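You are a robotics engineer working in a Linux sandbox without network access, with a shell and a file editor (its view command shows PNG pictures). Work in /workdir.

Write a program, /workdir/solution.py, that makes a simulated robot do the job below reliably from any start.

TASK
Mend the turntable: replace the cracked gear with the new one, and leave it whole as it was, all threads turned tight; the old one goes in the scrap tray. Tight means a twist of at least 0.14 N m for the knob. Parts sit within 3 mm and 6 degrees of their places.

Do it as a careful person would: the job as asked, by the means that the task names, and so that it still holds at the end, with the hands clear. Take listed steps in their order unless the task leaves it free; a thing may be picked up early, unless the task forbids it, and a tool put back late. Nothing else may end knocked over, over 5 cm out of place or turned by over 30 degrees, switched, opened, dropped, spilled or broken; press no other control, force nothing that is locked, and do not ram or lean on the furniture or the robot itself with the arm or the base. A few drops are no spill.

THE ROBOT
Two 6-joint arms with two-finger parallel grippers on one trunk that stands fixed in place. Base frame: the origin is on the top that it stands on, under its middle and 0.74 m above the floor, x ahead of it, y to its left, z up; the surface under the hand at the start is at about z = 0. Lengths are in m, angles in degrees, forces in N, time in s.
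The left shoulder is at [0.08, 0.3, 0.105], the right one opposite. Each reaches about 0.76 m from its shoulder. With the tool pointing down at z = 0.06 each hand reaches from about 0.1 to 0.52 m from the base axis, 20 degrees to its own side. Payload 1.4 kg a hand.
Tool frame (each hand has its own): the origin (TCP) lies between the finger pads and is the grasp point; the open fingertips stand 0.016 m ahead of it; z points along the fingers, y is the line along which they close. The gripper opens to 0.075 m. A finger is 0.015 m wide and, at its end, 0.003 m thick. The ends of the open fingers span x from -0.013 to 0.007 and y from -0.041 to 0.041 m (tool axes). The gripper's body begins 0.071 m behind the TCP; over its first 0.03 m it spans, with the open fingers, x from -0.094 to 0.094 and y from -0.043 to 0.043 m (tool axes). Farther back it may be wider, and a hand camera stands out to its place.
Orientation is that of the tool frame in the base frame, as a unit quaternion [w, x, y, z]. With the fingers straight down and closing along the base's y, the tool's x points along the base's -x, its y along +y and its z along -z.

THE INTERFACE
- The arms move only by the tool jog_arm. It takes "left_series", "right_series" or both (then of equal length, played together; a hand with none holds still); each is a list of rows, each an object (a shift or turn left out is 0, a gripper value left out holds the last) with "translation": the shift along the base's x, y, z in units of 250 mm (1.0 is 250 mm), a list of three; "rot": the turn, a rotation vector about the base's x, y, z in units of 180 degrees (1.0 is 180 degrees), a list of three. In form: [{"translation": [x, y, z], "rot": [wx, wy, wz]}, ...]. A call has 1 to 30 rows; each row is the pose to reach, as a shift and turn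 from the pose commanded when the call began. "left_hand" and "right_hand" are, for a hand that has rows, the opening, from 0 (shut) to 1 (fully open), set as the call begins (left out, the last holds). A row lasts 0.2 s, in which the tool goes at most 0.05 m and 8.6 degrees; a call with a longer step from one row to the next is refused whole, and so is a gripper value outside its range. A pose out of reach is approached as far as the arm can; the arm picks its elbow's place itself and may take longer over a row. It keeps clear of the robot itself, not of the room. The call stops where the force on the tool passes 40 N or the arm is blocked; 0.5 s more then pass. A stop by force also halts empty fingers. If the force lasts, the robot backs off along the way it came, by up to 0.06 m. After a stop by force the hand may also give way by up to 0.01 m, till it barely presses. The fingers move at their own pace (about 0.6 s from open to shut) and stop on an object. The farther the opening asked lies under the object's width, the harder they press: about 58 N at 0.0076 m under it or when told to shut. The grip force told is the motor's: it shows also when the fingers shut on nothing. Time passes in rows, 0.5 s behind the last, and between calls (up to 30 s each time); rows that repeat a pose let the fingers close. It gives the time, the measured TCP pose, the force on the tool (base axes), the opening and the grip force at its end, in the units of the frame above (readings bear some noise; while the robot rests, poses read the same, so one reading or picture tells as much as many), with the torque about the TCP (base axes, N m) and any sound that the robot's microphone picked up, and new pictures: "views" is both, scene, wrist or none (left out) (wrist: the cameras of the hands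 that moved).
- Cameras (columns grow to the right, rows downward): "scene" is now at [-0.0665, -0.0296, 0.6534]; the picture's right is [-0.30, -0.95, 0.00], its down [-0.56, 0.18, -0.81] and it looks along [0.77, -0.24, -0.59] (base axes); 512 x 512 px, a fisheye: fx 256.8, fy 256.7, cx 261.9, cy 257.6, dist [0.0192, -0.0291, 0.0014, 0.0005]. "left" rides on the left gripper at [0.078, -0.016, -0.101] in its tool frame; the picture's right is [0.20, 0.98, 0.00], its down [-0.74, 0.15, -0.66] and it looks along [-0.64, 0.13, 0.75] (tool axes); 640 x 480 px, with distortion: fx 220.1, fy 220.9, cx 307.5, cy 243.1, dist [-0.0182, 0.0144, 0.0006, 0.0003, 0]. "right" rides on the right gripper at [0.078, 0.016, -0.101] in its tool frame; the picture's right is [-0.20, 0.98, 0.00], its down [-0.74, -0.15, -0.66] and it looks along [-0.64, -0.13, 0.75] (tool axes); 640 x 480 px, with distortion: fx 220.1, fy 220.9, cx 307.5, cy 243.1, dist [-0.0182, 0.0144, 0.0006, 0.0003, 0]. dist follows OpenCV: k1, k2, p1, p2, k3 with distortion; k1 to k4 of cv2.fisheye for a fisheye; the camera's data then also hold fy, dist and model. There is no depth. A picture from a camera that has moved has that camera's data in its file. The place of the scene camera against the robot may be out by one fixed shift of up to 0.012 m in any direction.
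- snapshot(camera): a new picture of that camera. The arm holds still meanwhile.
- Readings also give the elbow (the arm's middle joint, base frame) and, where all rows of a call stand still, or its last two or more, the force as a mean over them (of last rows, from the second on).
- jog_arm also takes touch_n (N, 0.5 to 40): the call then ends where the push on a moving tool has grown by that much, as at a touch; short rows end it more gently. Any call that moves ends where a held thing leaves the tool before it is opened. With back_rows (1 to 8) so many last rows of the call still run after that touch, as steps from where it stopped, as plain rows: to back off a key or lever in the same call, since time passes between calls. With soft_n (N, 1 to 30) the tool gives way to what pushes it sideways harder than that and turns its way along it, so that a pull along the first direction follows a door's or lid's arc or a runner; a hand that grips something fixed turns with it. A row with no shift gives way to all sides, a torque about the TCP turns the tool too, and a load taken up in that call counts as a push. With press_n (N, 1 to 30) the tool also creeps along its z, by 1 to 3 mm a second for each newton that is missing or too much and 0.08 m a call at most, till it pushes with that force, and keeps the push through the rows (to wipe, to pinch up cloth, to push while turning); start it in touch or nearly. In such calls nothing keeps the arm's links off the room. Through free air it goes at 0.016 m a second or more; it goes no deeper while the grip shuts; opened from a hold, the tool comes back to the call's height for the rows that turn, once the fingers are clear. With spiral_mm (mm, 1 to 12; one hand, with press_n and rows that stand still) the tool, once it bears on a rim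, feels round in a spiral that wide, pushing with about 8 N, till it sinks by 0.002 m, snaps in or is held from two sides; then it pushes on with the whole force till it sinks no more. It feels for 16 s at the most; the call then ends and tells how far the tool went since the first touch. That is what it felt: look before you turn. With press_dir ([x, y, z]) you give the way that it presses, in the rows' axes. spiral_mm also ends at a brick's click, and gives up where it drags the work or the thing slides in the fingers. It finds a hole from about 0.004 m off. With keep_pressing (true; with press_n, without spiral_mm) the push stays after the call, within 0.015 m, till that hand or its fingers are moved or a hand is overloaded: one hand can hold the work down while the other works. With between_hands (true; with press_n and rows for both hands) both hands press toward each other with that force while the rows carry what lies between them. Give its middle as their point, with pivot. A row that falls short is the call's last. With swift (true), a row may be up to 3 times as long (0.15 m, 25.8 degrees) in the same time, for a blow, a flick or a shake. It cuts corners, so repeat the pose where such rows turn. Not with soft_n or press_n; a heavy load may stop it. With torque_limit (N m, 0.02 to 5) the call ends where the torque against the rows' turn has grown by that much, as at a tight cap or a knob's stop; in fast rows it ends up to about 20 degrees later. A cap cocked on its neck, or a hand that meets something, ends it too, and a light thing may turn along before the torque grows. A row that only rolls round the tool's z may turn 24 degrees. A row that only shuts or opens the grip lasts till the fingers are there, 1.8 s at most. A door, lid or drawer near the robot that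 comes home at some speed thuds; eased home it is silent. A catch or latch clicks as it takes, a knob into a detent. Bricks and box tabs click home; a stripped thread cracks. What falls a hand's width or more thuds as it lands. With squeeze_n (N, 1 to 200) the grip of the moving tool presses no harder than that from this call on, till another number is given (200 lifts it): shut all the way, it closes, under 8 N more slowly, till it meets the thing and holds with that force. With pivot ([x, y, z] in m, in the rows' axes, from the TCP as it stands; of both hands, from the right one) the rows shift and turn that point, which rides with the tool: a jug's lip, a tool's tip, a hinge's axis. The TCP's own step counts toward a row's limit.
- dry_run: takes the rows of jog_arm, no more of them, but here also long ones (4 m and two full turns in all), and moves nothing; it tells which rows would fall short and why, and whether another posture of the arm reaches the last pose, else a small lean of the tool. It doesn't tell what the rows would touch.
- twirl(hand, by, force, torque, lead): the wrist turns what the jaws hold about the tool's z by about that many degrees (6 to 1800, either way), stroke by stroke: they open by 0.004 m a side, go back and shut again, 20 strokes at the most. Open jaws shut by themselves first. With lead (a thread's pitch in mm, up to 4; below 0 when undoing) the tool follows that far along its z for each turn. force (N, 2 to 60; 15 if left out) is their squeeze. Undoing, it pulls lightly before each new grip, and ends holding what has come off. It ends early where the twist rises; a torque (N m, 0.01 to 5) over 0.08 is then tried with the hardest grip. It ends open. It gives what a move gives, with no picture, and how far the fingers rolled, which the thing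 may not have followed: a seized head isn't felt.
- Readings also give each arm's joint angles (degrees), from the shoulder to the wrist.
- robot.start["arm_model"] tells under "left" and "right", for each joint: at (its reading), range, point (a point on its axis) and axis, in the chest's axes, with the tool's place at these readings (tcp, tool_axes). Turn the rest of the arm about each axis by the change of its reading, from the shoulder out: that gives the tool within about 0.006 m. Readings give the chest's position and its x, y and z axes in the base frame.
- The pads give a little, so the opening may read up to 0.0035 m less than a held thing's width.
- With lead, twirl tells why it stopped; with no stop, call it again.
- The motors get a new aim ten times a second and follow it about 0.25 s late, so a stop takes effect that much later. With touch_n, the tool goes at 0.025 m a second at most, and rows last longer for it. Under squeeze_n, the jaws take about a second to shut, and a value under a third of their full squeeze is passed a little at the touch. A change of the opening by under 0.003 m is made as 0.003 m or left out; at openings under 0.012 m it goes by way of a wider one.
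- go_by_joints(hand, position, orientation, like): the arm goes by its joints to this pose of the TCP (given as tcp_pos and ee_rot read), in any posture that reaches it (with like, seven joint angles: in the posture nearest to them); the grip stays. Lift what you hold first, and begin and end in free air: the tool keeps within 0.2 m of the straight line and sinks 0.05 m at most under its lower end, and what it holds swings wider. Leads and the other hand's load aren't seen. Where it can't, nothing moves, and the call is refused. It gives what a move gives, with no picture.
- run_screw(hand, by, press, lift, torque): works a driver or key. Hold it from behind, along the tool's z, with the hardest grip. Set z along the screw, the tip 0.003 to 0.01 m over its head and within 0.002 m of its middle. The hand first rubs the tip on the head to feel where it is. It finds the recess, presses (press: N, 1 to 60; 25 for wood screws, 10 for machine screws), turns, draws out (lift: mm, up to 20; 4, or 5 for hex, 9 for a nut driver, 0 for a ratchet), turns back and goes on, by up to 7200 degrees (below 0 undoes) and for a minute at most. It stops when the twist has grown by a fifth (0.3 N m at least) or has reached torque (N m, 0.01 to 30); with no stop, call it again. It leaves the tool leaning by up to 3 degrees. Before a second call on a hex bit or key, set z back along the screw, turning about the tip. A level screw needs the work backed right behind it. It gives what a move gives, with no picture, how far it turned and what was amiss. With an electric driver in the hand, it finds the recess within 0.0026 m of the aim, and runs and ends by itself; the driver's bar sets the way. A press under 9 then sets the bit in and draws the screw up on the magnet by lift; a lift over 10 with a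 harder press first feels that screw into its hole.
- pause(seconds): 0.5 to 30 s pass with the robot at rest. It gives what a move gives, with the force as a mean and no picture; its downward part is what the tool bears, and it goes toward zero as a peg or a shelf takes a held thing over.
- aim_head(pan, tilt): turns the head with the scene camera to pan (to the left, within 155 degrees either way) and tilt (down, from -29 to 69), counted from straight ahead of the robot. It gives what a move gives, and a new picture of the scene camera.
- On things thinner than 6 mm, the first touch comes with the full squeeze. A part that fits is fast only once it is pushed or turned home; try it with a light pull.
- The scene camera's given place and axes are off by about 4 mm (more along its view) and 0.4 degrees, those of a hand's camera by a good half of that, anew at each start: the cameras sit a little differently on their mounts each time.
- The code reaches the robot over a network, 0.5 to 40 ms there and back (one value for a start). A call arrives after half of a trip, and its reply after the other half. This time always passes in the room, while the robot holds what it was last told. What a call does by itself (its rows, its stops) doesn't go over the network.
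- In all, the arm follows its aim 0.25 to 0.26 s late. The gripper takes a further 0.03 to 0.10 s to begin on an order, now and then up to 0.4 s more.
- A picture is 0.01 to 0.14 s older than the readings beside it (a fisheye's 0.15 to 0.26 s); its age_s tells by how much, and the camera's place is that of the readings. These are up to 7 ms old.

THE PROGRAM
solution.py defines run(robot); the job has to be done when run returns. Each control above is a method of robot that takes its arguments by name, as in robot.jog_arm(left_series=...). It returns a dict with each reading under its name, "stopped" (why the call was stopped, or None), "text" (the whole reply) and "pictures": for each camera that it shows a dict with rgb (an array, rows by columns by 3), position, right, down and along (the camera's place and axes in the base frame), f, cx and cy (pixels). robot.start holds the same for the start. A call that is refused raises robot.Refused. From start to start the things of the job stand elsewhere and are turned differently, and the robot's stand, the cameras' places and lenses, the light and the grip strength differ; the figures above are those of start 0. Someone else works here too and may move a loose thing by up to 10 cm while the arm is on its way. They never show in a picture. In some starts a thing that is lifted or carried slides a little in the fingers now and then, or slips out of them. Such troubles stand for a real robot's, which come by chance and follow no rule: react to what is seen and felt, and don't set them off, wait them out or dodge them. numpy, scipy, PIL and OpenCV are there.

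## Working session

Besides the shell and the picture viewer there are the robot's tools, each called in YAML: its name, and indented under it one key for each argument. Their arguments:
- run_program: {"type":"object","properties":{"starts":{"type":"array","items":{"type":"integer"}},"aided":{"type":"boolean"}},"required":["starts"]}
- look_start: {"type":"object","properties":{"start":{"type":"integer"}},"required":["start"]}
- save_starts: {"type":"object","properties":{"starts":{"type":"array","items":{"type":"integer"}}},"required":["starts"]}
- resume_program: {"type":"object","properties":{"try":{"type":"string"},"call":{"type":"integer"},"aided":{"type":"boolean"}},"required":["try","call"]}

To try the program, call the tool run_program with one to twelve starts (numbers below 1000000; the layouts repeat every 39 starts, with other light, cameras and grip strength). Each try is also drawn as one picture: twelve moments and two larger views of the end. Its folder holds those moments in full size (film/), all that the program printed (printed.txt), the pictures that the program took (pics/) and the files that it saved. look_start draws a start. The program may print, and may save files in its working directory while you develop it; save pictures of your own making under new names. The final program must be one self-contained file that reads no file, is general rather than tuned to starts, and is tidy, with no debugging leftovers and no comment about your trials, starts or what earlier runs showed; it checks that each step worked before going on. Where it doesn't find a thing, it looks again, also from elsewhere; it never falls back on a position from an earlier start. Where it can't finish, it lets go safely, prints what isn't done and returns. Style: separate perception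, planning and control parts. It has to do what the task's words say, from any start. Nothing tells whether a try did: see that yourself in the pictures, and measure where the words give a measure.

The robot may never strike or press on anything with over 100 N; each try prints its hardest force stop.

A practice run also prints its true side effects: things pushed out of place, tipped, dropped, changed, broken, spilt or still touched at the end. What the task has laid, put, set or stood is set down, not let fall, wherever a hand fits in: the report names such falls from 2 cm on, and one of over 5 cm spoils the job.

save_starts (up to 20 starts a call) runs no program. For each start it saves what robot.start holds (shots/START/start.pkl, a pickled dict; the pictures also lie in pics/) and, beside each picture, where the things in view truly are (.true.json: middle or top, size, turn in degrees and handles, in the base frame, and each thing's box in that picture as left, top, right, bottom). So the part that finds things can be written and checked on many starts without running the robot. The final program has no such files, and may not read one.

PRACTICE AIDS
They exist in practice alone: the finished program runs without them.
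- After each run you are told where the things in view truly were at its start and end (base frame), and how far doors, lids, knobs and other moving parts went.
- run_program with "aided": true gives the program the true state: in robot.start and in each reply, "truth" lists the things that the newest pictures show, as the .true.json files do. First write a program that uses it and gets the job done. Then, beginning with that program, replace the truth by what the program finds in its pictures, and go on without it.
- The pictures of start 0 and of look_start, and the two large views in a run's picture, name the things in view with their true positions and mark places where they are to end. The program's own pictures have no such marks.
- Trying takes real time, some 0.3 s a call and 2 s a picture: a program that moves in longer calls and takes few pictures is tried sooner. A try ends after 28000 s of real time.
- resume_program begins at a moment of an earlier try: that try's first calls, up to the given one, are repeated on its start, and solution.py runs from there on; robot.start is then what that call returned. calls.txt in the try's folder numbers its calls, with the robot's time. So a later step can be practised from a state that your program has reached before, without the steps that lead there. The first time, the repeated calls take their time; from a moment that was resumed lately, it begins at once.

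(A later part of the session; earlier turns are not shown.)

```bash
cd /workdir && cat src/80_task.py
```

```text
# -------------------------------------------------------------------- task

def find_turntable(robot):
    """Rough pose of the platter on the turntable, looking round for it if need be."""
    for pan in (None, 0, -45, 45, -90, 90):
        reply = robot.start if pan is None else robot.aim_head(pan=pan, tilt=55)
        view = View(reply["pictures"]["scene"])
        score, platter = spot_platter(view, Pose([0.3, 0, PLATTER.seat]), 0.6)
        if score > 0.45 and spot_discs(view, Pose(at_height(platter.p, KNOB.seat)), 0.02, KNOB, "red", 0.4):
            return platter
    return None


class Repair(Handler):
    """The steps of the job. Each can be begun again from whatever state a setback has left."""
    STROKE = 90    # the hand rolls this far to either side as it works the knob
    TIGHT = 0.4    # N m: the 0.14 that is asked, the friction in the reading and a margin

    def __init__(self, robot, platter):
        super().__init__(robot, "left" if platter.p[1] > 0 else "right")
        self.work.platter.pose = platter
        self.seats = {}
        self.strokes = self.thread = 0    # the strokes from the knob to its seat, and those of the whole thread

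    @property
    def spindle(self):
        return self.work.housing.p

    @property
    def facing(self):
        return self.planner.azimuth(self.work.platter.pose.p if self.work.housing is None else self.spindle)

    def seated(self, part):
        pose, seat = part.pose, self.seats[part.kind]
        askew = part.kind is PLATTER and abs(wrap(pose.yaw - seat.yaw)) > 4
        return gap(pose.p, seat.p) < 0.005 and abs(pose.p[2] - seat.p[2]) < 0.007 and pose.tilt < 4 and not askew

    def calibrate(self):
        """Learn the errors of the arm's readings from views of the platter's markers; returns all the views taken."""
        hand, platter, facing = self.hand, self.work.platter, self.facing
        reach = min(0.28, gap(platter.pose.p, self.work.foot))
        azimuth = self.planner.azimuth(hand.tool.p)
        sightings, views = [], [(hand.joints, hand.look())]
        hand.glide([fingers_down(at_height(self.work.foot + direction(azimuth) * reach, 0.155), azimuth)])
        views.append((hand.joints, hand.look()))
        for out, z, roll, lean in ((0, 0.15, 0, 0), (0, 0.15, 70, 0), (0.02, 0.2, 0, 15), (0, 0.15, -70, 0),
                                   (0, 0.138, 0, 0)):
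            point = at_height(platter.pose.p + direction(facing) * out, z)
            hand.follow([fingers_down(point, facing + roll, lean)])
            hand.nudge(np.zeros(3))
            view = hand.look()
            views.append((hand.joints, view))
            seen = platter.find(view, [platter.pose], 0.06)
            if seen:
                sightings.append((hand.joints, view.told, view.pose.inverse() @ seen))
                platter.pose = hand.model.calibrate(sightings, level(at_height(seen.p, PLATTER.seat), seen.yaw))
        if len(sightings) < 4:
            raise Setback("the platter's markers could not be made out")
        for joints, view in views:
            view.pose = hand.model.camera(joints, view.told)
            self.work.learn(view)
        return [view for _, view in views]

    def spot_new_gear(self, views):
        """Its pose by its teeth where a hand's view shows them, or else by its size and colour."""
        gear = self.work.new_gear
        poses = (spot if view.fisheye else gear.find(view, [spot], 0.02)
                 for view in views for spot in self.work.spots(gear, view))
        return next(filter(None, poses), None)

    def survey(self):
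        work = self.work
        aim = (work.platter.pose.p + work.foot + [0.2, 0, 0]) / 2
        self.robot.aim_head(pan=heading(aim), tilt=60)
        first = self.scene_view()
        score, rough = spot_platter(first, work.platter.pose, 0.04)
        rough = rough if score > 0.4 else work.platter.pose
        views = self.calibrate()
        platter = work.platter.pose
        self.scene_shift = self.scene_shift + platter.p - rough.p
        first.pose = first.told.shifted(self.scene_shift)
        work.learn(first)
        work.housing = level(at_height(platter.p, 0), housing_yaw(views, platter.p))
        work.knob.pose = level(at_height(platter.p, KNOB.seat))
        self.seats = {PLATTER: platter, KNOB: work.knob.pose}
        for views in chain([views], ([self.look()] for _ in self.lookouts())):
            scene = self.overlook()
            work.tray = work.tray or find_tray(scene, work.foot, 0.55) or find_tray(first, work.foot, 0.55)
            work.new_gear.pose = work.new_gear.pose or self.spot_new_gear(views + [scene, first])
            if work.tray and work.new_gear.pose:
                return
        raise Setback("the scrap tray or the new gear is nowhere to be seen")

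    def roll_to(self, roll, knob, rest=grip_pose(KNOB), turning=20, **options):
        """Roll the hand about the knob, whose underside is to be at this point; rest is the tool's pose on it."""
        start = wrap(tool_yaw(self.hand.tool) - self.facing)
        path = [level(knob, self.facing + angle - tool_yaw(rest)) @ rest
                for angle in np.linspace(start, roll, int(abs(roll - start) / 15) + 2)[1:]]
        return self.hand.follow(path, turning=turning, swift=turning > 8, **options)

    def swing_back(self, roll):
        """Let go of the knob, roll back and grip it anew."""
        knob = self.work.knob
        self.hand.set_fingers(KNOB.width + PLAY)
        if not self.roll_to(roll, knob.pose.p):
            raise Setback("the hand was stopped as it swung back")
        self.hand.aim = self.hand.aim.towards(self.hand.read, 0.3)
        self.close_on(knob)

    def on_thread(self, strokes):
        """Note that the knob lies so many strokes from its seat; returns where its underside then is."""
        self.strokes = strokes
        self.work.knob.pose = self.seats[KNOB].shifted(UP * max(strokes, 0) * THREAD_PITCH / 2)
        return self.work.knob.pose.p

    def comes_up(self):
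        """Pull lightly on what the fingers hold till it rises or pulls back; if it is fast, go back down."""
        hand = self.hand
        rest, z = hand.aim, hand.tool.p[2]
        for pull in (0.005, 0.003, 0.003, 0.003):
            hand.nudge(UP * pull, pace=0.006)
            if hand.tool.p[2] - z > 0.0035:
                return True
            if hand.lift < -8 and hand.tool.p[2] - z < 0.3 * (hand.aim.p - rest.p)[2]:
                break
        hand.jog([rest, rest])
        return False

    def knob_is_fast(self):
        """Feel whether the knob in the fingers is on its thread; if it isn't, it becomes the load."""
        knob = self.work.knob
        if gap(knob.pose.p, self.spindle) < 0.008:
            free = self.comes_up()
            self.check_hold(knob)
            if not free:
                return True
            knob.pose = self.hand.tool @ grip_pose(KNOB).inverse()
        self.take(knob)
        return False

    def grip_knob(self, start):
        """Grip the knob wherever it is, on the spindle at the start of a stroke; tells whether it is fast."""
        knob = self.work.knob
        if self.load:
            return False
        on_spindle = gap(knob.pose.p, self.spindle) < 0.008
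        self.reach_for(knob, (lambda yaw, roll: abs(roll - start) / 5) if on_spindle else least_roll)
        self.close_on(knob)
        return self.knob_is_fast()

    def unscrew(self):
        fast = self.grip_knob(-self.STROKE)
        while fast:
            if self.strokes > 40:
                raise Setback("the knob doesn't come off")
            self.roll_to(self.STROKE, self.on_thread(self.strokes + 1))
            self.thread = self.strokes
            self.check_hold(self.work.knob)
            fast = self.knob_is_fast()
            if fast:
                self.swing_back(-self.STROKE)

    def park_knob(self):
        self.unscrew()    # it may have dropped back on to its thread
        self.rise()
        self.park([Solid(Pose(point), (PLATTER.radius,), PLATTER.height)
                   for point in self.planner.parking(self.work.platter)[:1]])

    def park_platter(self):
        self.pick(self.work.platter)
        self.park()

    def grip_old_gear(self):
        """Grip the cracked gear, noting how its teeth lie for the new one to mesh as they do."""
        gear = self.work.old_gear
        gear.pose = level(at_height(self.spindle, GEAR.seat))
        self.reach_for(gear)
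        self.seats[GEAR] = level(at_height(self.spindle, GEAR.seat), gear.pose.yaw)
        self.close_on(gear)
        self.take(gear)

    def scrap_gear(self):
        work, gear = self.work, self.work.old_gear
        self.pick(gear)
        self.measure_grip()
        work.tray = find_tray(self.overlook(), work.tray.p, 0.15) or work.tray
        for _ in range(6):
            floor = work.tray.p + UP * TRAY_FLOOR
            stance = self.go_over(self.planner.set_downs(gear, self.grip, self.outline(), floor, True), 0.03)
            hidden = gear.pose.apply(cylinder(GEAR.radius + 0.002, 0, GEAR.height))
            tray = find_tray(self.look(), floor, 0.12, hidden) or find_tray(self.overlook(), work.foot, 0.55)
            work.tray = tray or work.tray
            if stance and tray and gap(tray.p, floor) < 0.008:
                break
        else:
            raise Setback("the scrap tray was not found at rest within reach")
        self.set_down(stance)
        self.measure(gear, 0.03)
        if Solid(work.tray, TRAY[:2], 0).outside(gear.pose.p) > -0.015 or gear.pose.p[2] > TRAY[2] / 2:
            raise Setback("the cracked gear doesn't lie in the tray")

    def seat_roll(self, part, yaw):
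        """The hand's roll at the spindle for a part that it grips with this heading in the part's frame."""
        if part.kind is KNOB:
            return self.STROKE
        return wrap(self.seats[part.kind].yaw + yaw - self.facing, TOOTH_PITCH if part.kind is GEAR else 360)

    def seat_stance(self, part):
        """The tool's pose that has the load on its seat, level and turned as it is to be."""
        rest = self.grip.inverse()
        yaw = tool_yaw(rest)
        return level(self.seats[part.kind].p, self.facing + self.seat_roll(part, yaw) - yaw) @ rest

    def hover(self, part):
        """Bring a part over the spindle; returns the tool's pose on the seat. An awkward grip is changed first."""
        def roll_cost(yaw, roll):
            return abs(self.seat_roll(part, yaw - part.pose.yaw) / 30 if part.kind is PLATTER else roll / 45)

        for _ in range(6):
            self.pick(part, roll_cost)
            self.measure_grip()
            stance, tilt = self.seat_stance(part), self.grip.tilt
            above = stance.shifted(UP * (SPINDLE_TOP + 0.018 - self.seats[part.kind].p[2]))
            if not (tilt > SQUARE_GRIP and self.travel(above, [stance])):
                self.park()
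                continue
            self.measure_grip()
            if abs(self.grip.tilt - tilt) < 4:
                return self.seat_stance(part)
        raise Setback(f"there is no way to bring the {part.name} to the spindle")

    def ring(self, radius, count):
        return list(direction(self.facing + np.arange(count) * 360 / count) * radius)

    def tries(self, part, stance):
        """Hold the load just over the stud, and then at places ever farther round it."""
        above = stance.shifted(UP * (SPINDLE_TOP + 0.003 - self.seats[part.kind].p[2]))
        for offset in self.ring(0, 2) + self.ring(0.002, 5) + self.ring(0.004, 9):
            self.hand.settle(above.shifted(offset), 0.0008)
            self.check_load()
            yield offset

    def coax(self):
        """Work the load past an edge that it has caught on."""
        hand = self.hand
        rest, z = hand.aim, hand.tool.p[2]
        for offset in self.ring(0, 1) + self.ring(0.002, 3) + self.ring(0.003, 4):
            hand.tap(rest.shifted(offset), 0.006, TOOTH_PITCH / 2)
            self.check_load()
            if hand.tool.p[2] < z - 0.003:
                break
        hand.nudge(hand.read.p - hand.aim.p)

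    def fit(self, part):
        """Slide a part down the spindle to its seat."""
        hand, stance = self.hand, self.hover(part)
        on_stud = stance.p[2] + SPINDLE_TOP - self.seats[part.kind].p[2] - 0.004
        home = stance.p[2] + 0.006
        for _ in self.tries(part, stance):
            hand.lower(stance.p[2] - 0.005, 12)
            if hand.tool.p[2] < on_stud:
                break
        for _ in range(3):
            self.check_load()
            if home < hand.tool.p[2] < on_stud:
                self.coax()
                hand.lower(stance.p[2] - 0.005, 14)
        if hand.tool.p[2] > home:
            raise Setback(f"the {part.name} didn't go down the spindle")
        self.release()
        if not (self.measure(part, 0.01) and self.seated(part)):
            raise Setback(f"the {part.name} doesn't sit in its place")

    def start_thread(self):
        """Give the knob a first stroke on the stud, and let it go only once it is felt to be fast."""
        hand, knob = self.hand, self.work.knob
        stance = self.hover(knob)
        platter = self.work.platter.find(self.look(), [self.seats[PLATTER]], 0.01)
        if platter and gap(platter.p, self.spindle) < 0.004:
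            stance = stance.shifted(at_height(platter.p - self.spindle, 0))
        for offset in self.tries(knob, stance):
            hand.lower(stance.p[2], 8)
            touch = at_height(self.spindle + offset, (hand.tool @ self.grip).p[2])
            self.roll_to(-self.STROKE, touch - UP * 0.0015, self.grip.inverse())
            self.check_load()
            free = self.comes_up()
            self.check_load()
            if not free:
                self.load = None
                self.on_thread(self.thread - 1)
                return
            hand.nudge(UP * 0.004)
            self.roll_to(self.STROKE, touch + UP * 0.01, self.grip.inverse())
        raise Setback("the knob doesn't take its thread")

    def twist_home(self):
        """Turn on by small steps; tells whether the twist rose to that of a tight knob."""
        for _ in range(10):
            self.hand.nudge(np.zeros(3), -UP * 2)
            if self.hand.twist > self.TIGHT:
                return True
        return False

    def screw_on(self):
        knob = self.work.knob
        if not self.grip_knob(self.STROKE):
            self.start_thread()
        for _ in range(self.thread + 8):
            self.swing_back(self.STROKE)
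            near = self.strokes <= 4
            stopped = not self.roll_to(-self.STROKE, self.on_thread(self.strokes - 1), turning=8 if near else 20,
                                       torque_limit=0.2 if near else 0.3)
            self.check_hold(knob)
            if stopped and self.twist_home():
                self.on_thread(0)
                self.hand.set_fingers(KNOB.width + PLAY)
                return self.rise(0.04)
        raise Setback("the knob doesn't get tight")

    def check(self):
        """See that the platter is in its place and the knob right down on it."""
        work, view = self.work, self.look()
        platter = work.platter.find(view, [self.seats[PLATTER]], 0.01)
        if platter is None:
            raise Setback("the platter's markers could not be made out")
        work.platter.pose, seat = platter, level(platter.p + UP * (KNOB.seat - PLATTER.seat))
        knob = work.knob.find(view, [seat], 0.01)
        if not (self.seated(work.platter) and knob and gap(knob.p, seat.p) < 0.0025):
            raise Setback("the platter or the knob doesn't sit in its place")

    def steps(self):
        return [("survey the bench", self.survey),
                ("unscrew the knob", self.unscrew),
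                ("put the knob aside", self.park_knob),
                ("put the platter aside", self.park_platter),
                ("grip the cracked gear", self.grip_old_gear),
                ("put the cracked gear in the scrap tray", self.scrap_gear),
                ("fit the new gear", lambda: self.fit(self.work.new_gear)),
                ("fit the platter", lambda: self.fit(self.work.platter)),
                ("screw the knob on tight", self.screw_on),
                ("check the turntable", self.check)]

    def attempt(self, name, step):
        """Try a step several times; tells whether it came off."""
        for _ in range(6):
            try:
                step()
                return True
            except (Setback, self.robot.Refused) as setback:
                print(f"Trouble at '{name}': {setback}.")
            with suppress(Setback, self.robot.Refused):
                self.recover()
        return False

    def withdraw(self):
        """Put down whatever is still held, and take the hand away from the work."""
        if self.load:
            self.attempt("put down what is held", lambda: self.load and self.park())
        with suppress(Setback, self.robot.Refused):
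            self.rise()
            next(self.lookouts(), None)


def run(robot):
    platter = find_turntable(robot)
    if platter is None:
        print("Nothing is done: the turntable is nowhere to be seen.")
        return
    repair = Repair(robot, platter)
    steps = repair.steps()
    while steps and repair.attempt(*steps[0]):
        del steps[0]
    repair.withdraw()
    print("Not done: " + ", ".join(name for name, _ in steps) + "." if steps else "The turntable is mended.")
```

```bash
cd /workdir && cat src/70_handler.py
```

```text
class Handler:
    """Finds, grips, carries and sets down the parts with one hand."""

    def __init__(self, robot, side):
        self.robot = robot
        self.hand, self.idle_hand = Hand(robot, side), Hand(robot, "left" if side == "right" else "right")
        self.work = Workplace(self.hand.model.foot)
        self.planner = Planner(self.hand.model, self.work)
        self.scene_shift = np.zeros(3)
        self.load = self.grip = None

    def look(self):
        view = self.hand.look()
        self.work.learn(view)
        return view

    def scene_view(self):
        view = View(self.robot.snapshot(camera="scene")["pictures"]["scene"])
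        view.pose = view.told.shifted(self.scene_shift)
        for hand in (self.hand, self.idle_hand):
            for limb in hand.model.limbs(hand.joints):
                view.hide(limb)
        return view

    def overlook(self):
        view = self.scene_view()
        self.work.learn(view)
        return view

    def outline(self):
        if self.load:
            return np.r_[hand_outline(self.hand.width), self.grip.apply(part_outline(self.load.kind))]
        return hand_outline(self.hand.opening)

    def envelope(self):
        """Points of the hand and its load that are to be kept clear in travel."""
        return np.r_[self.outline(), hand_outline(0)]

    def carry(self, path, **options):
        """Glide along a path, and see that the load is still there."""
        try:
            self.hand.glide(path, **options)
        finally:
            self.check_load()

    def travel(self, goal, then=()):
        """Go to a pose by a clear way, if there is one and the arm can then take some more poses; tells whether."""
        for route in self.planner.routes(self.hand.tool, goal, self.envelope(), self.load):
            if self.hand.can_follow(route[::-(len(route) // 12 + 1)][::-1] + list(then)):
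                self.carry(route, pace=0.02 if self.load else 0.03)
                return True
        return False

    def go_over(self, stances, least):
        """Travel to above a stance that the arm can take, if possible with leeway toward its foot, and return it."""
        for leeway, stance in product((0.007, 0), stances):
            above = self.planner.over(stance.shifted(self.planner.outward(stance.p)), self.envelope(), self.load, least)
            descent = [stance.shifted(UP * 0.018), stance.shifted(-direction(self.planner.azimuth(stance.p)) * leeway)]
            if self.hand.model.solve(above)[1] > 0 and self.travel(above, descent + [stance]):
                return stance
        return None

    def rise(self, least=0.03):
        """Go straight up till hand and load are clear of everything, or as far as the arm can."""
        way_out = self.planner.way_out(self.load) if self.load else self.planner.outward(self.hand.tool.p)
        if way_out.any():
            self.carry([self.hand.tool.shifted(UP * 0.006 + shift) for shift in (0, way_out)], pace=0.008, touch_n=25)
        tool = self.hand.tool
        top = min(self.planner.over(tool, self.envelope(), self.load, least).p[2], self.planner.CEILING)
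        path = [tool.shifted(UP * rise) for rise in np.arange(top - tool.p[2], 0.002, -0.005)[::-1]]
        path = [pose for pose in path if self.hand.model.solve(pose)[1] > 0.5]
        if path:
            self.carry(path, **({"pace": 0.008, "touch_n": 25} if self.load else {"pace": 0.02}))

    def lookouts(self):
        """Bring the hand to one place after another, from which the cameras see different parts of the bench."""
        for azimuth in (0, -35, 35, 70, -70):
            post = fingers_down(at_height(self.work.foot + direction(azimuth) * 0.24, 0.14), azimuth)
            if self.travel(post):
                yield

    def guesses(self, part):
        """Places where a part that isn't where it was last seen may be, one after another.

        The knob bears no pattern to tell it from other red things, so it is sought only near that place.
        """
        last, tried = part.pose.p, []
        for _ in chain([None], self.lookouts()):
            spots = self.work.spots(part, self.overlook()) + self.work.spots(part, self.look())
            for spot in sorted(spots, key=lambda spot: gap(spot.p, last) > 0.15):
                if all(gap(spot.p, p) > 0.02 for p in tried) and (part.kind is not KNOB or gap(spot.p, last) < 0.25):
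                    tried.append(spot.p)
                    yield spot

    def measure(self, part, search):
        pose = self.work.locate(part, self.look(), search)
        part.pose = pose or part.pose
        return pose is not None

    def vantages(self, part, rolls, height):
        """Bring the hand over a fallen part from one side after another, following it as it is made out."""
        for roll in rolls:
            point = knob_footing(part.pose) if part.kind is KNOB else part.pose.p
            posts = [fingers_down(point + UP * part.kind.held, self.planner.azimuth(point) + roll * share, lean)
                     for share, lean in ((1, 0), (0.6, 0), (1, 15))]
            if self.go_over(posts, height):
                yield point

    def inspect(self, part):
        """Look for a fallen part from several sides and see how it has come to lie; tells whether that was seen."""
        if part.kind is not KNOB:
            part.fallen = not any(self.measure(part, 0.12) for _ in self.vantages(part, (0, -90, 90), 0.07))
            return not part.fallen
        views = []
        for point in self.vantages(part, (0, -75, 75, 0, -75), 0.04):
            view = self.look()
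            pose = self.work.locate(part, view, 0.12)
            if pose:
                part.pose, views = pose, views + [view] if gap(pose.p, point) < 0.02 else []
            if len(views) == 3:
                break
        if len(views) > 1:
            part.pose, part.fallen = find_knob_rest(views, part.pose.p), False
        return not part.fallen

    def draw_out(self, gear):
        """Slide a gear that lies too near the arm's foot to be gripped out into the open, under the fingertips."""
        hand, expected = self.hand, gear.pose
        hand.set_fingers(0)
        stance = self.go_over(self.planner.draws(gear), 0.03)
        if stance and self.measure(gear, 0.12) and gap(gear.pose.p, expected.p) < 0.02:
            stance = stance.shifted(at_height(gear.pose.p - expected.p, 0))
            hand.glide([stance.shifted(UP * 0.02)], pace=0.012)
            hand.settle(stance.shifted(UP * 0.005), 0.002)
            if hand.lower(stance.p[2] - 0.012):
                hand.nudge(direction(self.planner.azimuth(gear.pose.p)) * 0.09, press_n=6, press_dir=[0, 0, -1])
            self.rise()
            gear.fallen = not self.measure(gear, 0.08)

    def reach_for(self, part, roll_cost=least_roll):
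        """Bring the open fingers round a part, following it if it has been moved."""
        guesses, opening, inspected = self.guesses(part), part.kind.width + PLAY, False
        for _ in range(14):
            if part.kind is GEAR and gap(part.pose.p, self.work.foot) < 0.07:
                self.draw_out(part)
            aside = min(np.linalg.norm(self.planner.outward(part.pose.p)), (Hand.FULL_OPENING - opening) / 2)
            self.hand.set_fingers(opening + 2 * aside)
            if part.fallen:
                inspected = self.inspect(part)
            expected, stances = part.pose, self.planner.grasps(part, self.outline(), roll_cost, aside)
            stance = not (part.kind is KNOB and part.fallen) and self.go_over(stances, 0.04)
            if not (stance and (self.measure(part, 0.12) or inspected)):
                part.pose, part.fallen = next(guesses, None) or expected, True
                if part.pose is expected:
                    break
                continue
            if np.linalg.norm(part.pose.p - expected.p) > 0.01 or abs(part.pose.tilt - expected.tilt) > 3:
                continue
            stance, expected = stance.shifted(part.pose.p - expected.p), part.pose
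            self.hand.glide([stance.shifted(UP * 0.015)], pace=0.015)
            if not self.measure(part, 0.015):
                self.measure(part, 0.12)    # it has been moved, or else it is hidden from so low down
            if np.linalg.norm(part.pose.p - expected.p) < 0.004:
                return self.hand.settle(stance.shifted(part.pose.p - expected.p), 0.0013)
            self.rise()
        raise Setback(f"the {part.name} was not found at rest within reach")

    def holds(self, part):
        return self.hand.squeeze > 10 and -0.005 < self.hand.width - part.kind.width < 0.003

    def close_on(self, part):
        self.hand.set_fingers(0)
        if not self.holds(part):
            part.fallen = True
            raise Setback(f"the fingers missed the {part.name}")

    def pick(self, part, roll_cost=least_roll):
        """Have a part in the hand, clear of everything."""
        if not self.load:
            self.reach_for(part, roll_cost)
            self.close_on(part)
            self.take(part)
        self.rise()

    def take(self, part):
        """Count a part that the fingers have shut on as the load; they have drawn it into their middle."""
        self.load, self.grip = part, self.hand.tool.inverse() @ part.pose
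        self.grip.p[1] = 0

    def check_hold(self, part):
        if not self.holds(part):
            self.load, part.fallen = None, True
            part.pose = level(at_height(part.pose.p, self.work.support(part.pose.p, part)), part.pose.yaw)
            raise Setback(f"the {part.name} slipped out of the fingers")

    def check_load(self):
        if self.load:
            self.load.pose = self.hand.tool @ self.grip
            self.check_hold(self.load)

    def measure_grip(self):
        """See how the load sits in the fingers."""
        view, tool = self.look(), self.hand.tool
        pivot = tool @ Pose(UP * 0.01)
        frames = [pivot @ Pose(R=turn([0, pitch, 0])) @ pivot.inverse() @ tool @ self.grip for pitch in (0, -9, 9)]
        pose = self.load.find(view, frames[:1] if self.load.kind is KNOB else frames, 0.015)
        if pose:
            self.load.pose, self.grip = pose, tool.inverse() @ pose

    def release(self):
        part = self.load
        part.pose, self.load = self.hand.tool @ self.grip, None
        part.fallen = self.grip.tilt < SQUARE_GRIP
        self.hand.set_fingers(part.kind.width + PLAY)
        self.rise(0.04)

    def set_down(self, stance):
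        """Lower the load till it is felt to stand, and let it go."""
        self.carry([stance.shifted(UP * 0.022)], pace=0.012)
        self.hand.correct(stance.shifted(UP * 0.018))
        touched = any(self.hand.lower(stance.p[2] - 0.016) and self.hand.tool.p[2] < stance.p[2] + 0.008
                      for _ in range(2))
        self.check_load()
        if not touched:
            self.work.forget(self.load.pose.p, self.load.kind.radius)
            raise Setback(f"the {self.load.name} didn't come to stand where it should")
        self.release()

    def park(self, reserved=()):
        """Set the load down on a bare part of the bench."""
        part = self.load
        self.measure_grip()
        self.overlook()
        for point in self.planner.parking(part, reserved):
            stance = self.go_over(self.planner.set_downs(part, self.grip, self.outline(), point, False), 0.03)
            if stance:
                before = self.grip
                self.measure_grip()
                self.set_down(stance @ before @ self.grip.inverse() if self.grip.angle(before) > 7 else stance)
                self.measure(part, 0.03)
                return
        raise Setback(f"there is no room to set the {part.name} down")

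    def recover(self):
        """After a setback, open fingers that hold nothing and get clear."""
        with suppress(Setback):
            self.check_load()
        if not self.load:
            self.hand.set_fingers(min(max(self.hand.width + PLAY, 0.045), Hand.FULL_OPENING))
        self.rise(0.01)
```

```bash
cd /workdir && cat src/55_plan.py src/60_control.py
```

```text
def finger_outline(opening):
    """Points on the edges of the fingers, in the tool's frame."""
    rise = np.arange(0, 0.085, 0.006)
    return np.concatenate([np.c_[x, side * (opening / 2 + outer * (0.003 + 0.2 * rise)), FINGERTIP - rise]
                           for x in (np.maximum(-0.013 - 1.2 * rise, -0.094), 0.007 + 0.28 * rise)
                           for side in (-1, 1) for outer in (0, 1)])


def hand_outline(opening):
    """Points on the underside of the fingers, the gripper's body and its camera, and round the wrist."""
    body = np.mgrid[-0.094:0.03:7j, -0.06:0.06:7j, -0.065:-0.065:1j].reshape(3, -1).T
    camera = np.mgrid[0.03:0.11:5j, -0.05:0.05:5j, -0.08:-0.08:1j].reshape(3, -1).T
    return np.r_[finger_outline(opening), body, camera, cylinder(0.06, -0.17, -0.27)[::3]]


def part_outline(kind):
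    return np.concatenate([cylinder(radius, 0) for radius in np.arange(kind.radius, 0, -0.012)])


def grip_pose(kind, lean=0.0):
    """The tool's pose in the frame of a part that it grips, leaning about the fingertips."""
    tips = kind.held - FINGERTIP + 0.01 * abs(np.sin(np.radians(lean)))
    return fingers_down(UP * tips, 0, lean) @ Pose(-UP * FINGERTIP)


def least_roll(yaw, roll):
    """The usual cost of a grasp with this heading, which rolls the hand so far from its middle."""
    return abs(roll) / 45


class Planner:
    """Chooses postures, routes and parking places that keep the hand and its load clear."""
    CRUISE, CEILING, MARGIN = 0.045, 0.16, 0.012
    STEEPEST = 36    # the lean at which the hand still clears the bench
    POSTURES = [(roll, 0) for roll in range(-105, 106, 15)] + [(0, -15)]    # the hand's roll and lean
    POSTURES += product(range(-90, 91, 30), (15, 30))      # these reach far out, or close up to something tall
    POSTURES += product((-60, -45, 45, 60), (-15, -25))    # these reach in close to the arm's own foot
    BANDS = [(0.2, 0.3), (0.25, 0.25), (0.2, 0.2), (0.15, 0.15)]

    def __init__(self, model, work):
        self.model, self.work = model, work

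    def azimuth(self, point):
        return heading(point - self.model.foot)

    def outward(self, point):
        """The level shift from a point close to the arm's foot to where the hand has room to rise."""
        return direction(self.azimuth(point)) * max(0.1 - gap(point, self.model.foot), 0)

    def chart(self, without, spread, reserved=()):
        heights = self.work.heights(without, reserved)
        return ndimage.maximum_filter(heights, 2 * int(round(spread / self.work.STEP)) + 1)

    def depths(self, chart, tool, outline):
        """How deep each point of an outline lies in what the chart shows."""
        points = tool.apply(outline)
        return self.work.lookup(chart, points) - points[:, 2]

    def floor(self, load):
        """The chart for travel: everything with a margin, and over any loose thing that may have been moved."""
        return np.maximum(self.chart(load, 0.008) + self.MARGIN, self.CRUISE)

    def rank(self, stances, outline, part):
        """The stances (cost, tool pose) that the arm can reach from above, the one with most room first."""
        near, wide = self.chart(part, 0.004), self.chart(part, 0.02)
        ranked = []
        for cost, tool in stances:
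            if min(self.model.solve(tool.shifted(UP * rise))[1] for rise in (0, self.CRUISE)) > 2:
                cost += np.clip(self.depths(near, tool, outline), 0, None).sum() / 0.003
                cost += np.clip(self.depths(wide, tool, outline), 0, None).sum() / 0.1
                ranked.append((cost, tool))
        return [tool for _, tool in sorted(ranked, key=lambda entry: entry[0])]

    def grasps(self, part, outline, roll_cost, aside):
        """Stances round a part, set aside from it away from the arm's foot; the closing fingers draw it after them."""
        if part.toppled:
            return self.rank(self.righting_grasps(part.pose), outline, part)
        stances = []
        for roll, lean in self.POSTURES:
            yaw = self.azimuth(part.pose.p) + roll
            frame = part.pose @ level((0, 0, 0), yaw - part.pose.yaw)
            if part.pose.tilt < 3:
                frame = level(part.pose.p, yaw)
            tool = frame @ Pose([0, -aside * np.sign(roll), 0]) @ grip_pose(part.kind, lean)
            stances.append((roll_cost(yaw, roll) + abs(lean) / 5, tool))
        return self.rank(stances, outline, part)

    def draws(self, gear):
        """Stances with the shut fingertips on the outer edge of a gear, the hand slanting away from the arm's foot."""
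        edge = level(gear.pose.p, self.azimuth(gear.pose.p)) @ Pose([0.02, 0, GEAR.face])
        tips = [edge @ Pose(R=turn([0, slant, 0])) @ fingers_down((0, 0, 0), roll)
                for slant, roll in product((30, 35, 25), (-90, 90))]
        return self.rank([(0, pose @ Pose(-UP * FINGERTIP)) for pose in tips], hand_outline(0), gear)

    def righting_grasps(self, knob):
        """Stances across the head of a toppled knob, the hand leaning over as far as it can the way the knob has."""
        head, floor = knob.apply(UP * KNOB.face), knob_footing(knob)[2] + 0.004
        for way in [heading(knob.R[:, 2])] if knob.tilt < 150 else self.azimuth(head) + np.arange(0, 360, 30):
            for lean in self.STEEPEST * np.linspace(-1, 1, 8):
                tool = fingers_down(head, way + 180 * (lean > 0), lean) @ Pose(UP * (0.008 - FINGERTIP))
                yield -abs(lean) / 5, tool.shifted(UP * max(0, floor - tool.apply(UP * FINGERTIP)[2]))

    def righting_stances(self, grip, point):
        """Stances that set a toppled knob down as near upright as the hand can lean, lying across the arm's reach."""
        needed = heading([-grip.R[2, 2], -grip.R[0, 2]])
        for roll in range(-105, 106, 15):
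            for lean in np.clip(needed, -self.STEEPEST, self.STEEPEST) * np.linspace(0, 1, 4):
                tool = fingers_down(point, self.azimuth(point) + roll, lean)
                cost = abs(needed - lean) / 5 + abs(abs(roll) - 90) / 45
                yield cost, tool.shifted(point - knob_footing(tool @ grip))

    def set_downs(self, part, grip, outline, point, may_lean):
        """Tool poses that stand a held part on a point; where it may lean, on the edge of its underside."""
        if part.kind is KNOB and grip.tilt < SQUARE_GRIP:
            return self.rank(self.righting_stances(grip, point), hand_outline(KNOB.width), part)
        rest = grip.inverse()
        rest = level((0, 0, 0), -tool_yaw(rest)) @ rest
        stances = []
        for roll, lean in self.POSTURES:
            if may_lean or not lean:
                edge = part.kind.radius * abs(np.sin(np.radians(lean)))
                frame = level(point + UP * edge, self.azimuth(point) + roll) @ Pose(R=turn([0, -lean, 0]))
                stances.append((abs(roll) / 45 + abs(lean) / 5, frame @ rest))
        return self.rank(stances, outline, part)

    def room(self, heights, top=0.0):
        """The distance of each cell from the nearest thing that is higher than top."""
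        return ndimage.distance_transform_edt(heights <= top) * self.work.STEP

    def way_out(self, part):
        """The level shift that draws a part out from under the arm's shoulder or the foot of the mast."""
        point, overhangs = part.pose.p, self.work.overhangs
        if all(solid.outside(point) > part.kind.radius or point[2] > solid.top for solid in overhangs):
            return np.zeros(3)
        clear = self.work.cells[self.room(self.work.heights(part, overhangs)) > part.kind.radius]
        return min(clear - at_height(point, 0), key=np.linalg.norm, default=np.zeros(3))

    def is_handy(self, kind, point, chart):
        """Whether the open, upright hand can get round a part that stands at a point."""
        outline = hand_outline(kind.width + PLAY)
        stances = (level(point, self.azimuth(point) + roll) @ grip_pose(kind) for roll in range(-60, 61, 30))
        return any(self.depths(chart, tool, outline).max() < 0 for tool in stances)

    def parking(self, part, reserved=()):
        """Bare places for a part at an easy reach; first the handy, the roomiest and the nearest to the turntable."""
        cells, heights = self.work.cells, self.work.heights(part, [*reserved, *self.work.overhangs])
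        room, headroom = self.room(heights) - part.kind.radius, self.room(heights, SPINDLE_TOP)
        reach, way, mast = (np.linalg.norm(cells - point, axis=2)
                            for point in (self.model.foot, self.work.housing.p, np.zeros(3)))
        merit = 4 * np.minimum(room, 0.025) + np.minimum(room, 0.05) + 2 * np.minimum(headroom, 0.14) - 0.6 * way
        merit -= 3 * np.maximum(np.abs(reach - 0.28) - 0.09, 0) + 3 * np.maximum(0.23 - mast, 0)
        usable = (room > 0.008) & (reach > 0.13) & (reach < 0.45) & (cells[..., 0] > self.model.foot[0])
        places, chart = [], self.chart(part, 0.02, reserved)
        for choosy, point in product((True, False), cells[usable][np.argsort(-merit[usable])]):
            if len(places) < 8 and all(gap(point, other) > 0.06 for other in places):
                if not choosy or self.is_handy(part.kind, point, chart):
                    places.append(point)
        return places

    def over(self, tool, outline, load, least):
        """The pose straight above this one from which the hand can travel."""
        return tool.shifted(UP * max(least, self.depths(self.floor(load), tool, outline).max()))

    def sweep(self, start, goal, band):
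        """Poses at height zero that swing round the arm's foot, keeping within a band of reaches on the way."""
        ends, leans = [], []
        for pose in (start, goal):
            azimuth, yaw = self.azimuth(pose.p), tool_yaw(pose)
            ends.append(np.array([gap(pose.p, self.model.foot), azimuth, wrap(yaw - azimuth)]))
            leans.append(Pose(R=turn(-UP * yaw) @ pose.R))
        corners = [ends[0]] + [np.r_[np.clip(end[0], *band), end[1:]] for end in ends] + [ends[1]]
        steps = []
        for a, b in zip(corners, corners[1:]):
            steps += list(np.linspace(a, b, int(np.abs((b - a) / [0.006, 1.2, 3]).max()) + 1, endpoint=False))
        steps.append(ends[1])
        return [level(self.model.foot + direction(azimuth) * reach, azimuth + roll) @ leans[0].towards(leans[1], share)
                for (reach, azimuth, roll), share in zip(steps, np.linspace(0, 1, len(steps)))]

    def routes(self, start, goal, outline, load):
        """Ways to the goal within the arm's range, as low as the things on them allow; the most direct first."""
        floor, reaches = self.floor(load), np.array([gap(pose.p, self.model.foot) for pose in (start, goal)])
        detours = [band for band in self.BANDS if np.abs(np.clip(reaches, *band) - reaches).max() > 0.02]
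        for band in [(0, np.inf)] + detours:
            poses = self.sweep(start, goal, band)
            heights = np.array([self.depths(floor, pose, outline).max() for pose in poses])
            leaving = np.array([gap(pose.p, start.p) < 0.015 and pose.angle(start) < 7 for pose in poses])
            if heights[0] > start.p[2]:
                heights[leaving] = start.p[2]
            heights = np.maximum(heights, min(start.p[2], goal.p[2]))
            heights[0], heights[-1] = start.p[2], max(heights[-1], goal.p[2])
            index = np.arange(len(poses))
            heights = (heights - 0.008 * np.abs(index - index[:, None])).max(1)
            poses = [pose.shifted(UP * z) for pose, z in zip(poses, heights)]
            poses = poses[:-1:2] + [poses[-1], goal]
            if heights.max() < 0.25 and all(self.model.solve(pose)[1] > 0 for pose in poses[:0:-1]):
                yield poses


# ----------------------------------------------------------------- control

class Setback(Exception):
    """A step went wrong and is worth another try."""


class Hand:
    """Moves one hand by true poses and takes its pictures."""
    FULL_OPENING = 0.075
    BEARING = 6    # N: more than friction alone shows in a slow descent

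    def __init__(self, robot, side):
        self.robot, self.side = robot, side
        self.model = ArmModel(robot.start, side)
        self.reply = robot.start
        self.aim = self.read
        self.opening = self.width

    @property
    def joints(self):
        return np.array(self.reply[self.side + "_joint angles"])[JOINTS]

    @property
    def read(self):
        w, x, y, z = self.reply[self.side + "_ee_rot"]
        return Pose(self.reply[self.side + "_tcp_pos"], Rotation.from_quat([x, y, z, w]).as_matrix())

    @property
    def tool(self):
        return self.model.error(self.joints) @ self.read

    @property
    def width(self):
        return self.reply[self.side + "_width"]

    @property
    def squeeze(self):
        return self.reply[self.side + "_gripper_force"]

    @property
    def lift(self):
        """The upward force on the tool."""
        return self.reply[self.side + "_contact_force"][2]

    @property
    def twist(self):
        """The torque on the tool about the vertical."""
        return self.reply[self.side + "_moment"][2]

    def look(self):
        view = View(self.robot.snapshot(camera=self.side)["pictures"][self.side])
        view.pose = self.model.camera(self.joints, view.told)
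        view.hide(self.tool.apply(finger_outline(self.width + 0.012)))
        return view

    def series(self, poses):
        return {self.side + "_series": [{"translation": ((pose.p - self.aim.p) / 0.25).tolist(),
                                         "rot": (turn_vector(pose.R @ self.aim.R.T) / 180).tolist()} for pose in poses]}

    def jog(self, poses, opening=None, **options):
        """Play rows through these poses, given as the arm reads them. Tells whether they ran to their end."""
        if opening is not None:
            self.opening = opening
            options[self.side + "_hand"] = opening / self.FULL_OPENING
        self.reply = self.robot.jog_arm(**self.series(poses), **options)
        done = not self.reply["stopped"] and not any("out of reach" in key for key in self.reply)
        self.aim = poses[-1] if done else self.read
        return done

    def can_follow(self, path):
        """Whether the arm can take these poses without meeting its limits or the robot itself."""
        poses = [self.model.as_read(pose) for pose in path]
        return not any("fall short" in key for key in self.robot.dry_run(**self.series(poses)))

    def follow(self, path, pace=0.025, turning=7.5, **options):
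        """Go through true poses at so many metres and degrees a row, and come to rest."""
        poses = [self.aim] + [self.model.as_read(pose) for pose in path]
        rows = np.r_[0, np.cumsum([max(np.linalg.norm(b.p - a.p) / pace, a.angle(b) / turning, 1e-6)
                                   for a, b in zip(poses, poses[1:])])]
        marks = np.interp(np.linspace(0, rows[-1], int(rows[-1]) + 2)[1:], rows, np.arange(len(poses)))
        poses += poses[-1:]
        poses = [poses[int(mark)].towards(poses[int(mark) + 1], mark % 1) for mark in marks] + poses[-1:]
        return all(self.jog(poses[i:i + 30], **options) for i in range(0, len(poses), 30))

    def glide(self, path, **options):
        """Follow a path through free air, and learn by how much the arm trails its aim."""
        if not self.follow(path, **options):
            raise Setback("the arm was stopped on its way")
        self.aim = self.aim.towards(self.read, 0.3)

    def nudge(self, shift, rotation=(0, 0, 0), pace=0.004, **options):
        """Go on from the present aim, whatever the arm trails it by."""
        goal = self.aim.shifted(shift).turned(rotation)
        count = int(max(np.linalg.norm(shift) / pace, np.linalg.norm(rotation) / 3)) + 1
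        return self.jog([self.aim.towards(goal, (i + 1) / count) for i in range(count)] + [goal], **options)

    def correct(self, goal, **options):
        """Take up what the tool's reading still lacks of a true pose."""
        return self.nudge(goal.p - self.tool.p, turn_vector(goal.R @ self.tool.R.T), **options)

    def ease_off(self):
        """Rise by small steps till the tool bears on nothing; tells whether it did bear on something."""
        bore = self.lift > self.BEARING
        for _ in range(8):
            if self.lift > self.BEARING:
                self.nudge(UP * 0.001)
        return bore

    def settle(self, goal, tolerance=0.001):
        """Come down on a pose till it is met, each time from above, so that the joints' friction stays on one side."""
        if self.tool.angle(goal) > 5 or gap(self.tool.p, goal.p) > 0.02:
            self.glide([goal.shifted(UP * max(self.tool.p[2] - goal.p[2], 0.009))])
        for gain in (1.0, 0.8, 0.6, 0.6):
            end = self.aim.shifted(gain * (goal.p - self.tool.p)).turned(gain * turn_vector(goal.R @ self.tool.R.T))
            if not self.jog([end.shifted(UP * rise) for rise in (0.009, 0.009, 0.006, 0.003, 0, 0)]):
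                raise Setback("the hand was stopped as it came down")
            if self.ease_off():
                goal = Pose(at_height(goal.p, self.tool.p[2] + 0.001), goal.R)
            if gap(self.tool.p, goal.p) < tolerance and abs(self.tool.p[2] - goal.p[2]) < 0.0015:
                break
        self.aim = self.read

    def lower(self, z, force=9):
        """Go straight down to a height or a touch; tells whether it was a touch."""
        return not self.nudge(UP * (z - self.tool.p[2]), touch_n=force)

    def tap(self, rest, depth, twist):
        """Lift a little above an aim at which the load just bears, then press below it, twisting to and fro."""
        pressing = [rest.shifted(-UP * depth).turned(UP * twist * sense) for sense in (0, 1, 0, -1, 0, 0)]
        self.jog([rest.shifted(UP * rise) for rise in (0.004, 0.004, 0.001, -0.002)] + pressing)

    def set_fingers(self, opening, **options):
        self.jog([self.aim], opening, **options)
```

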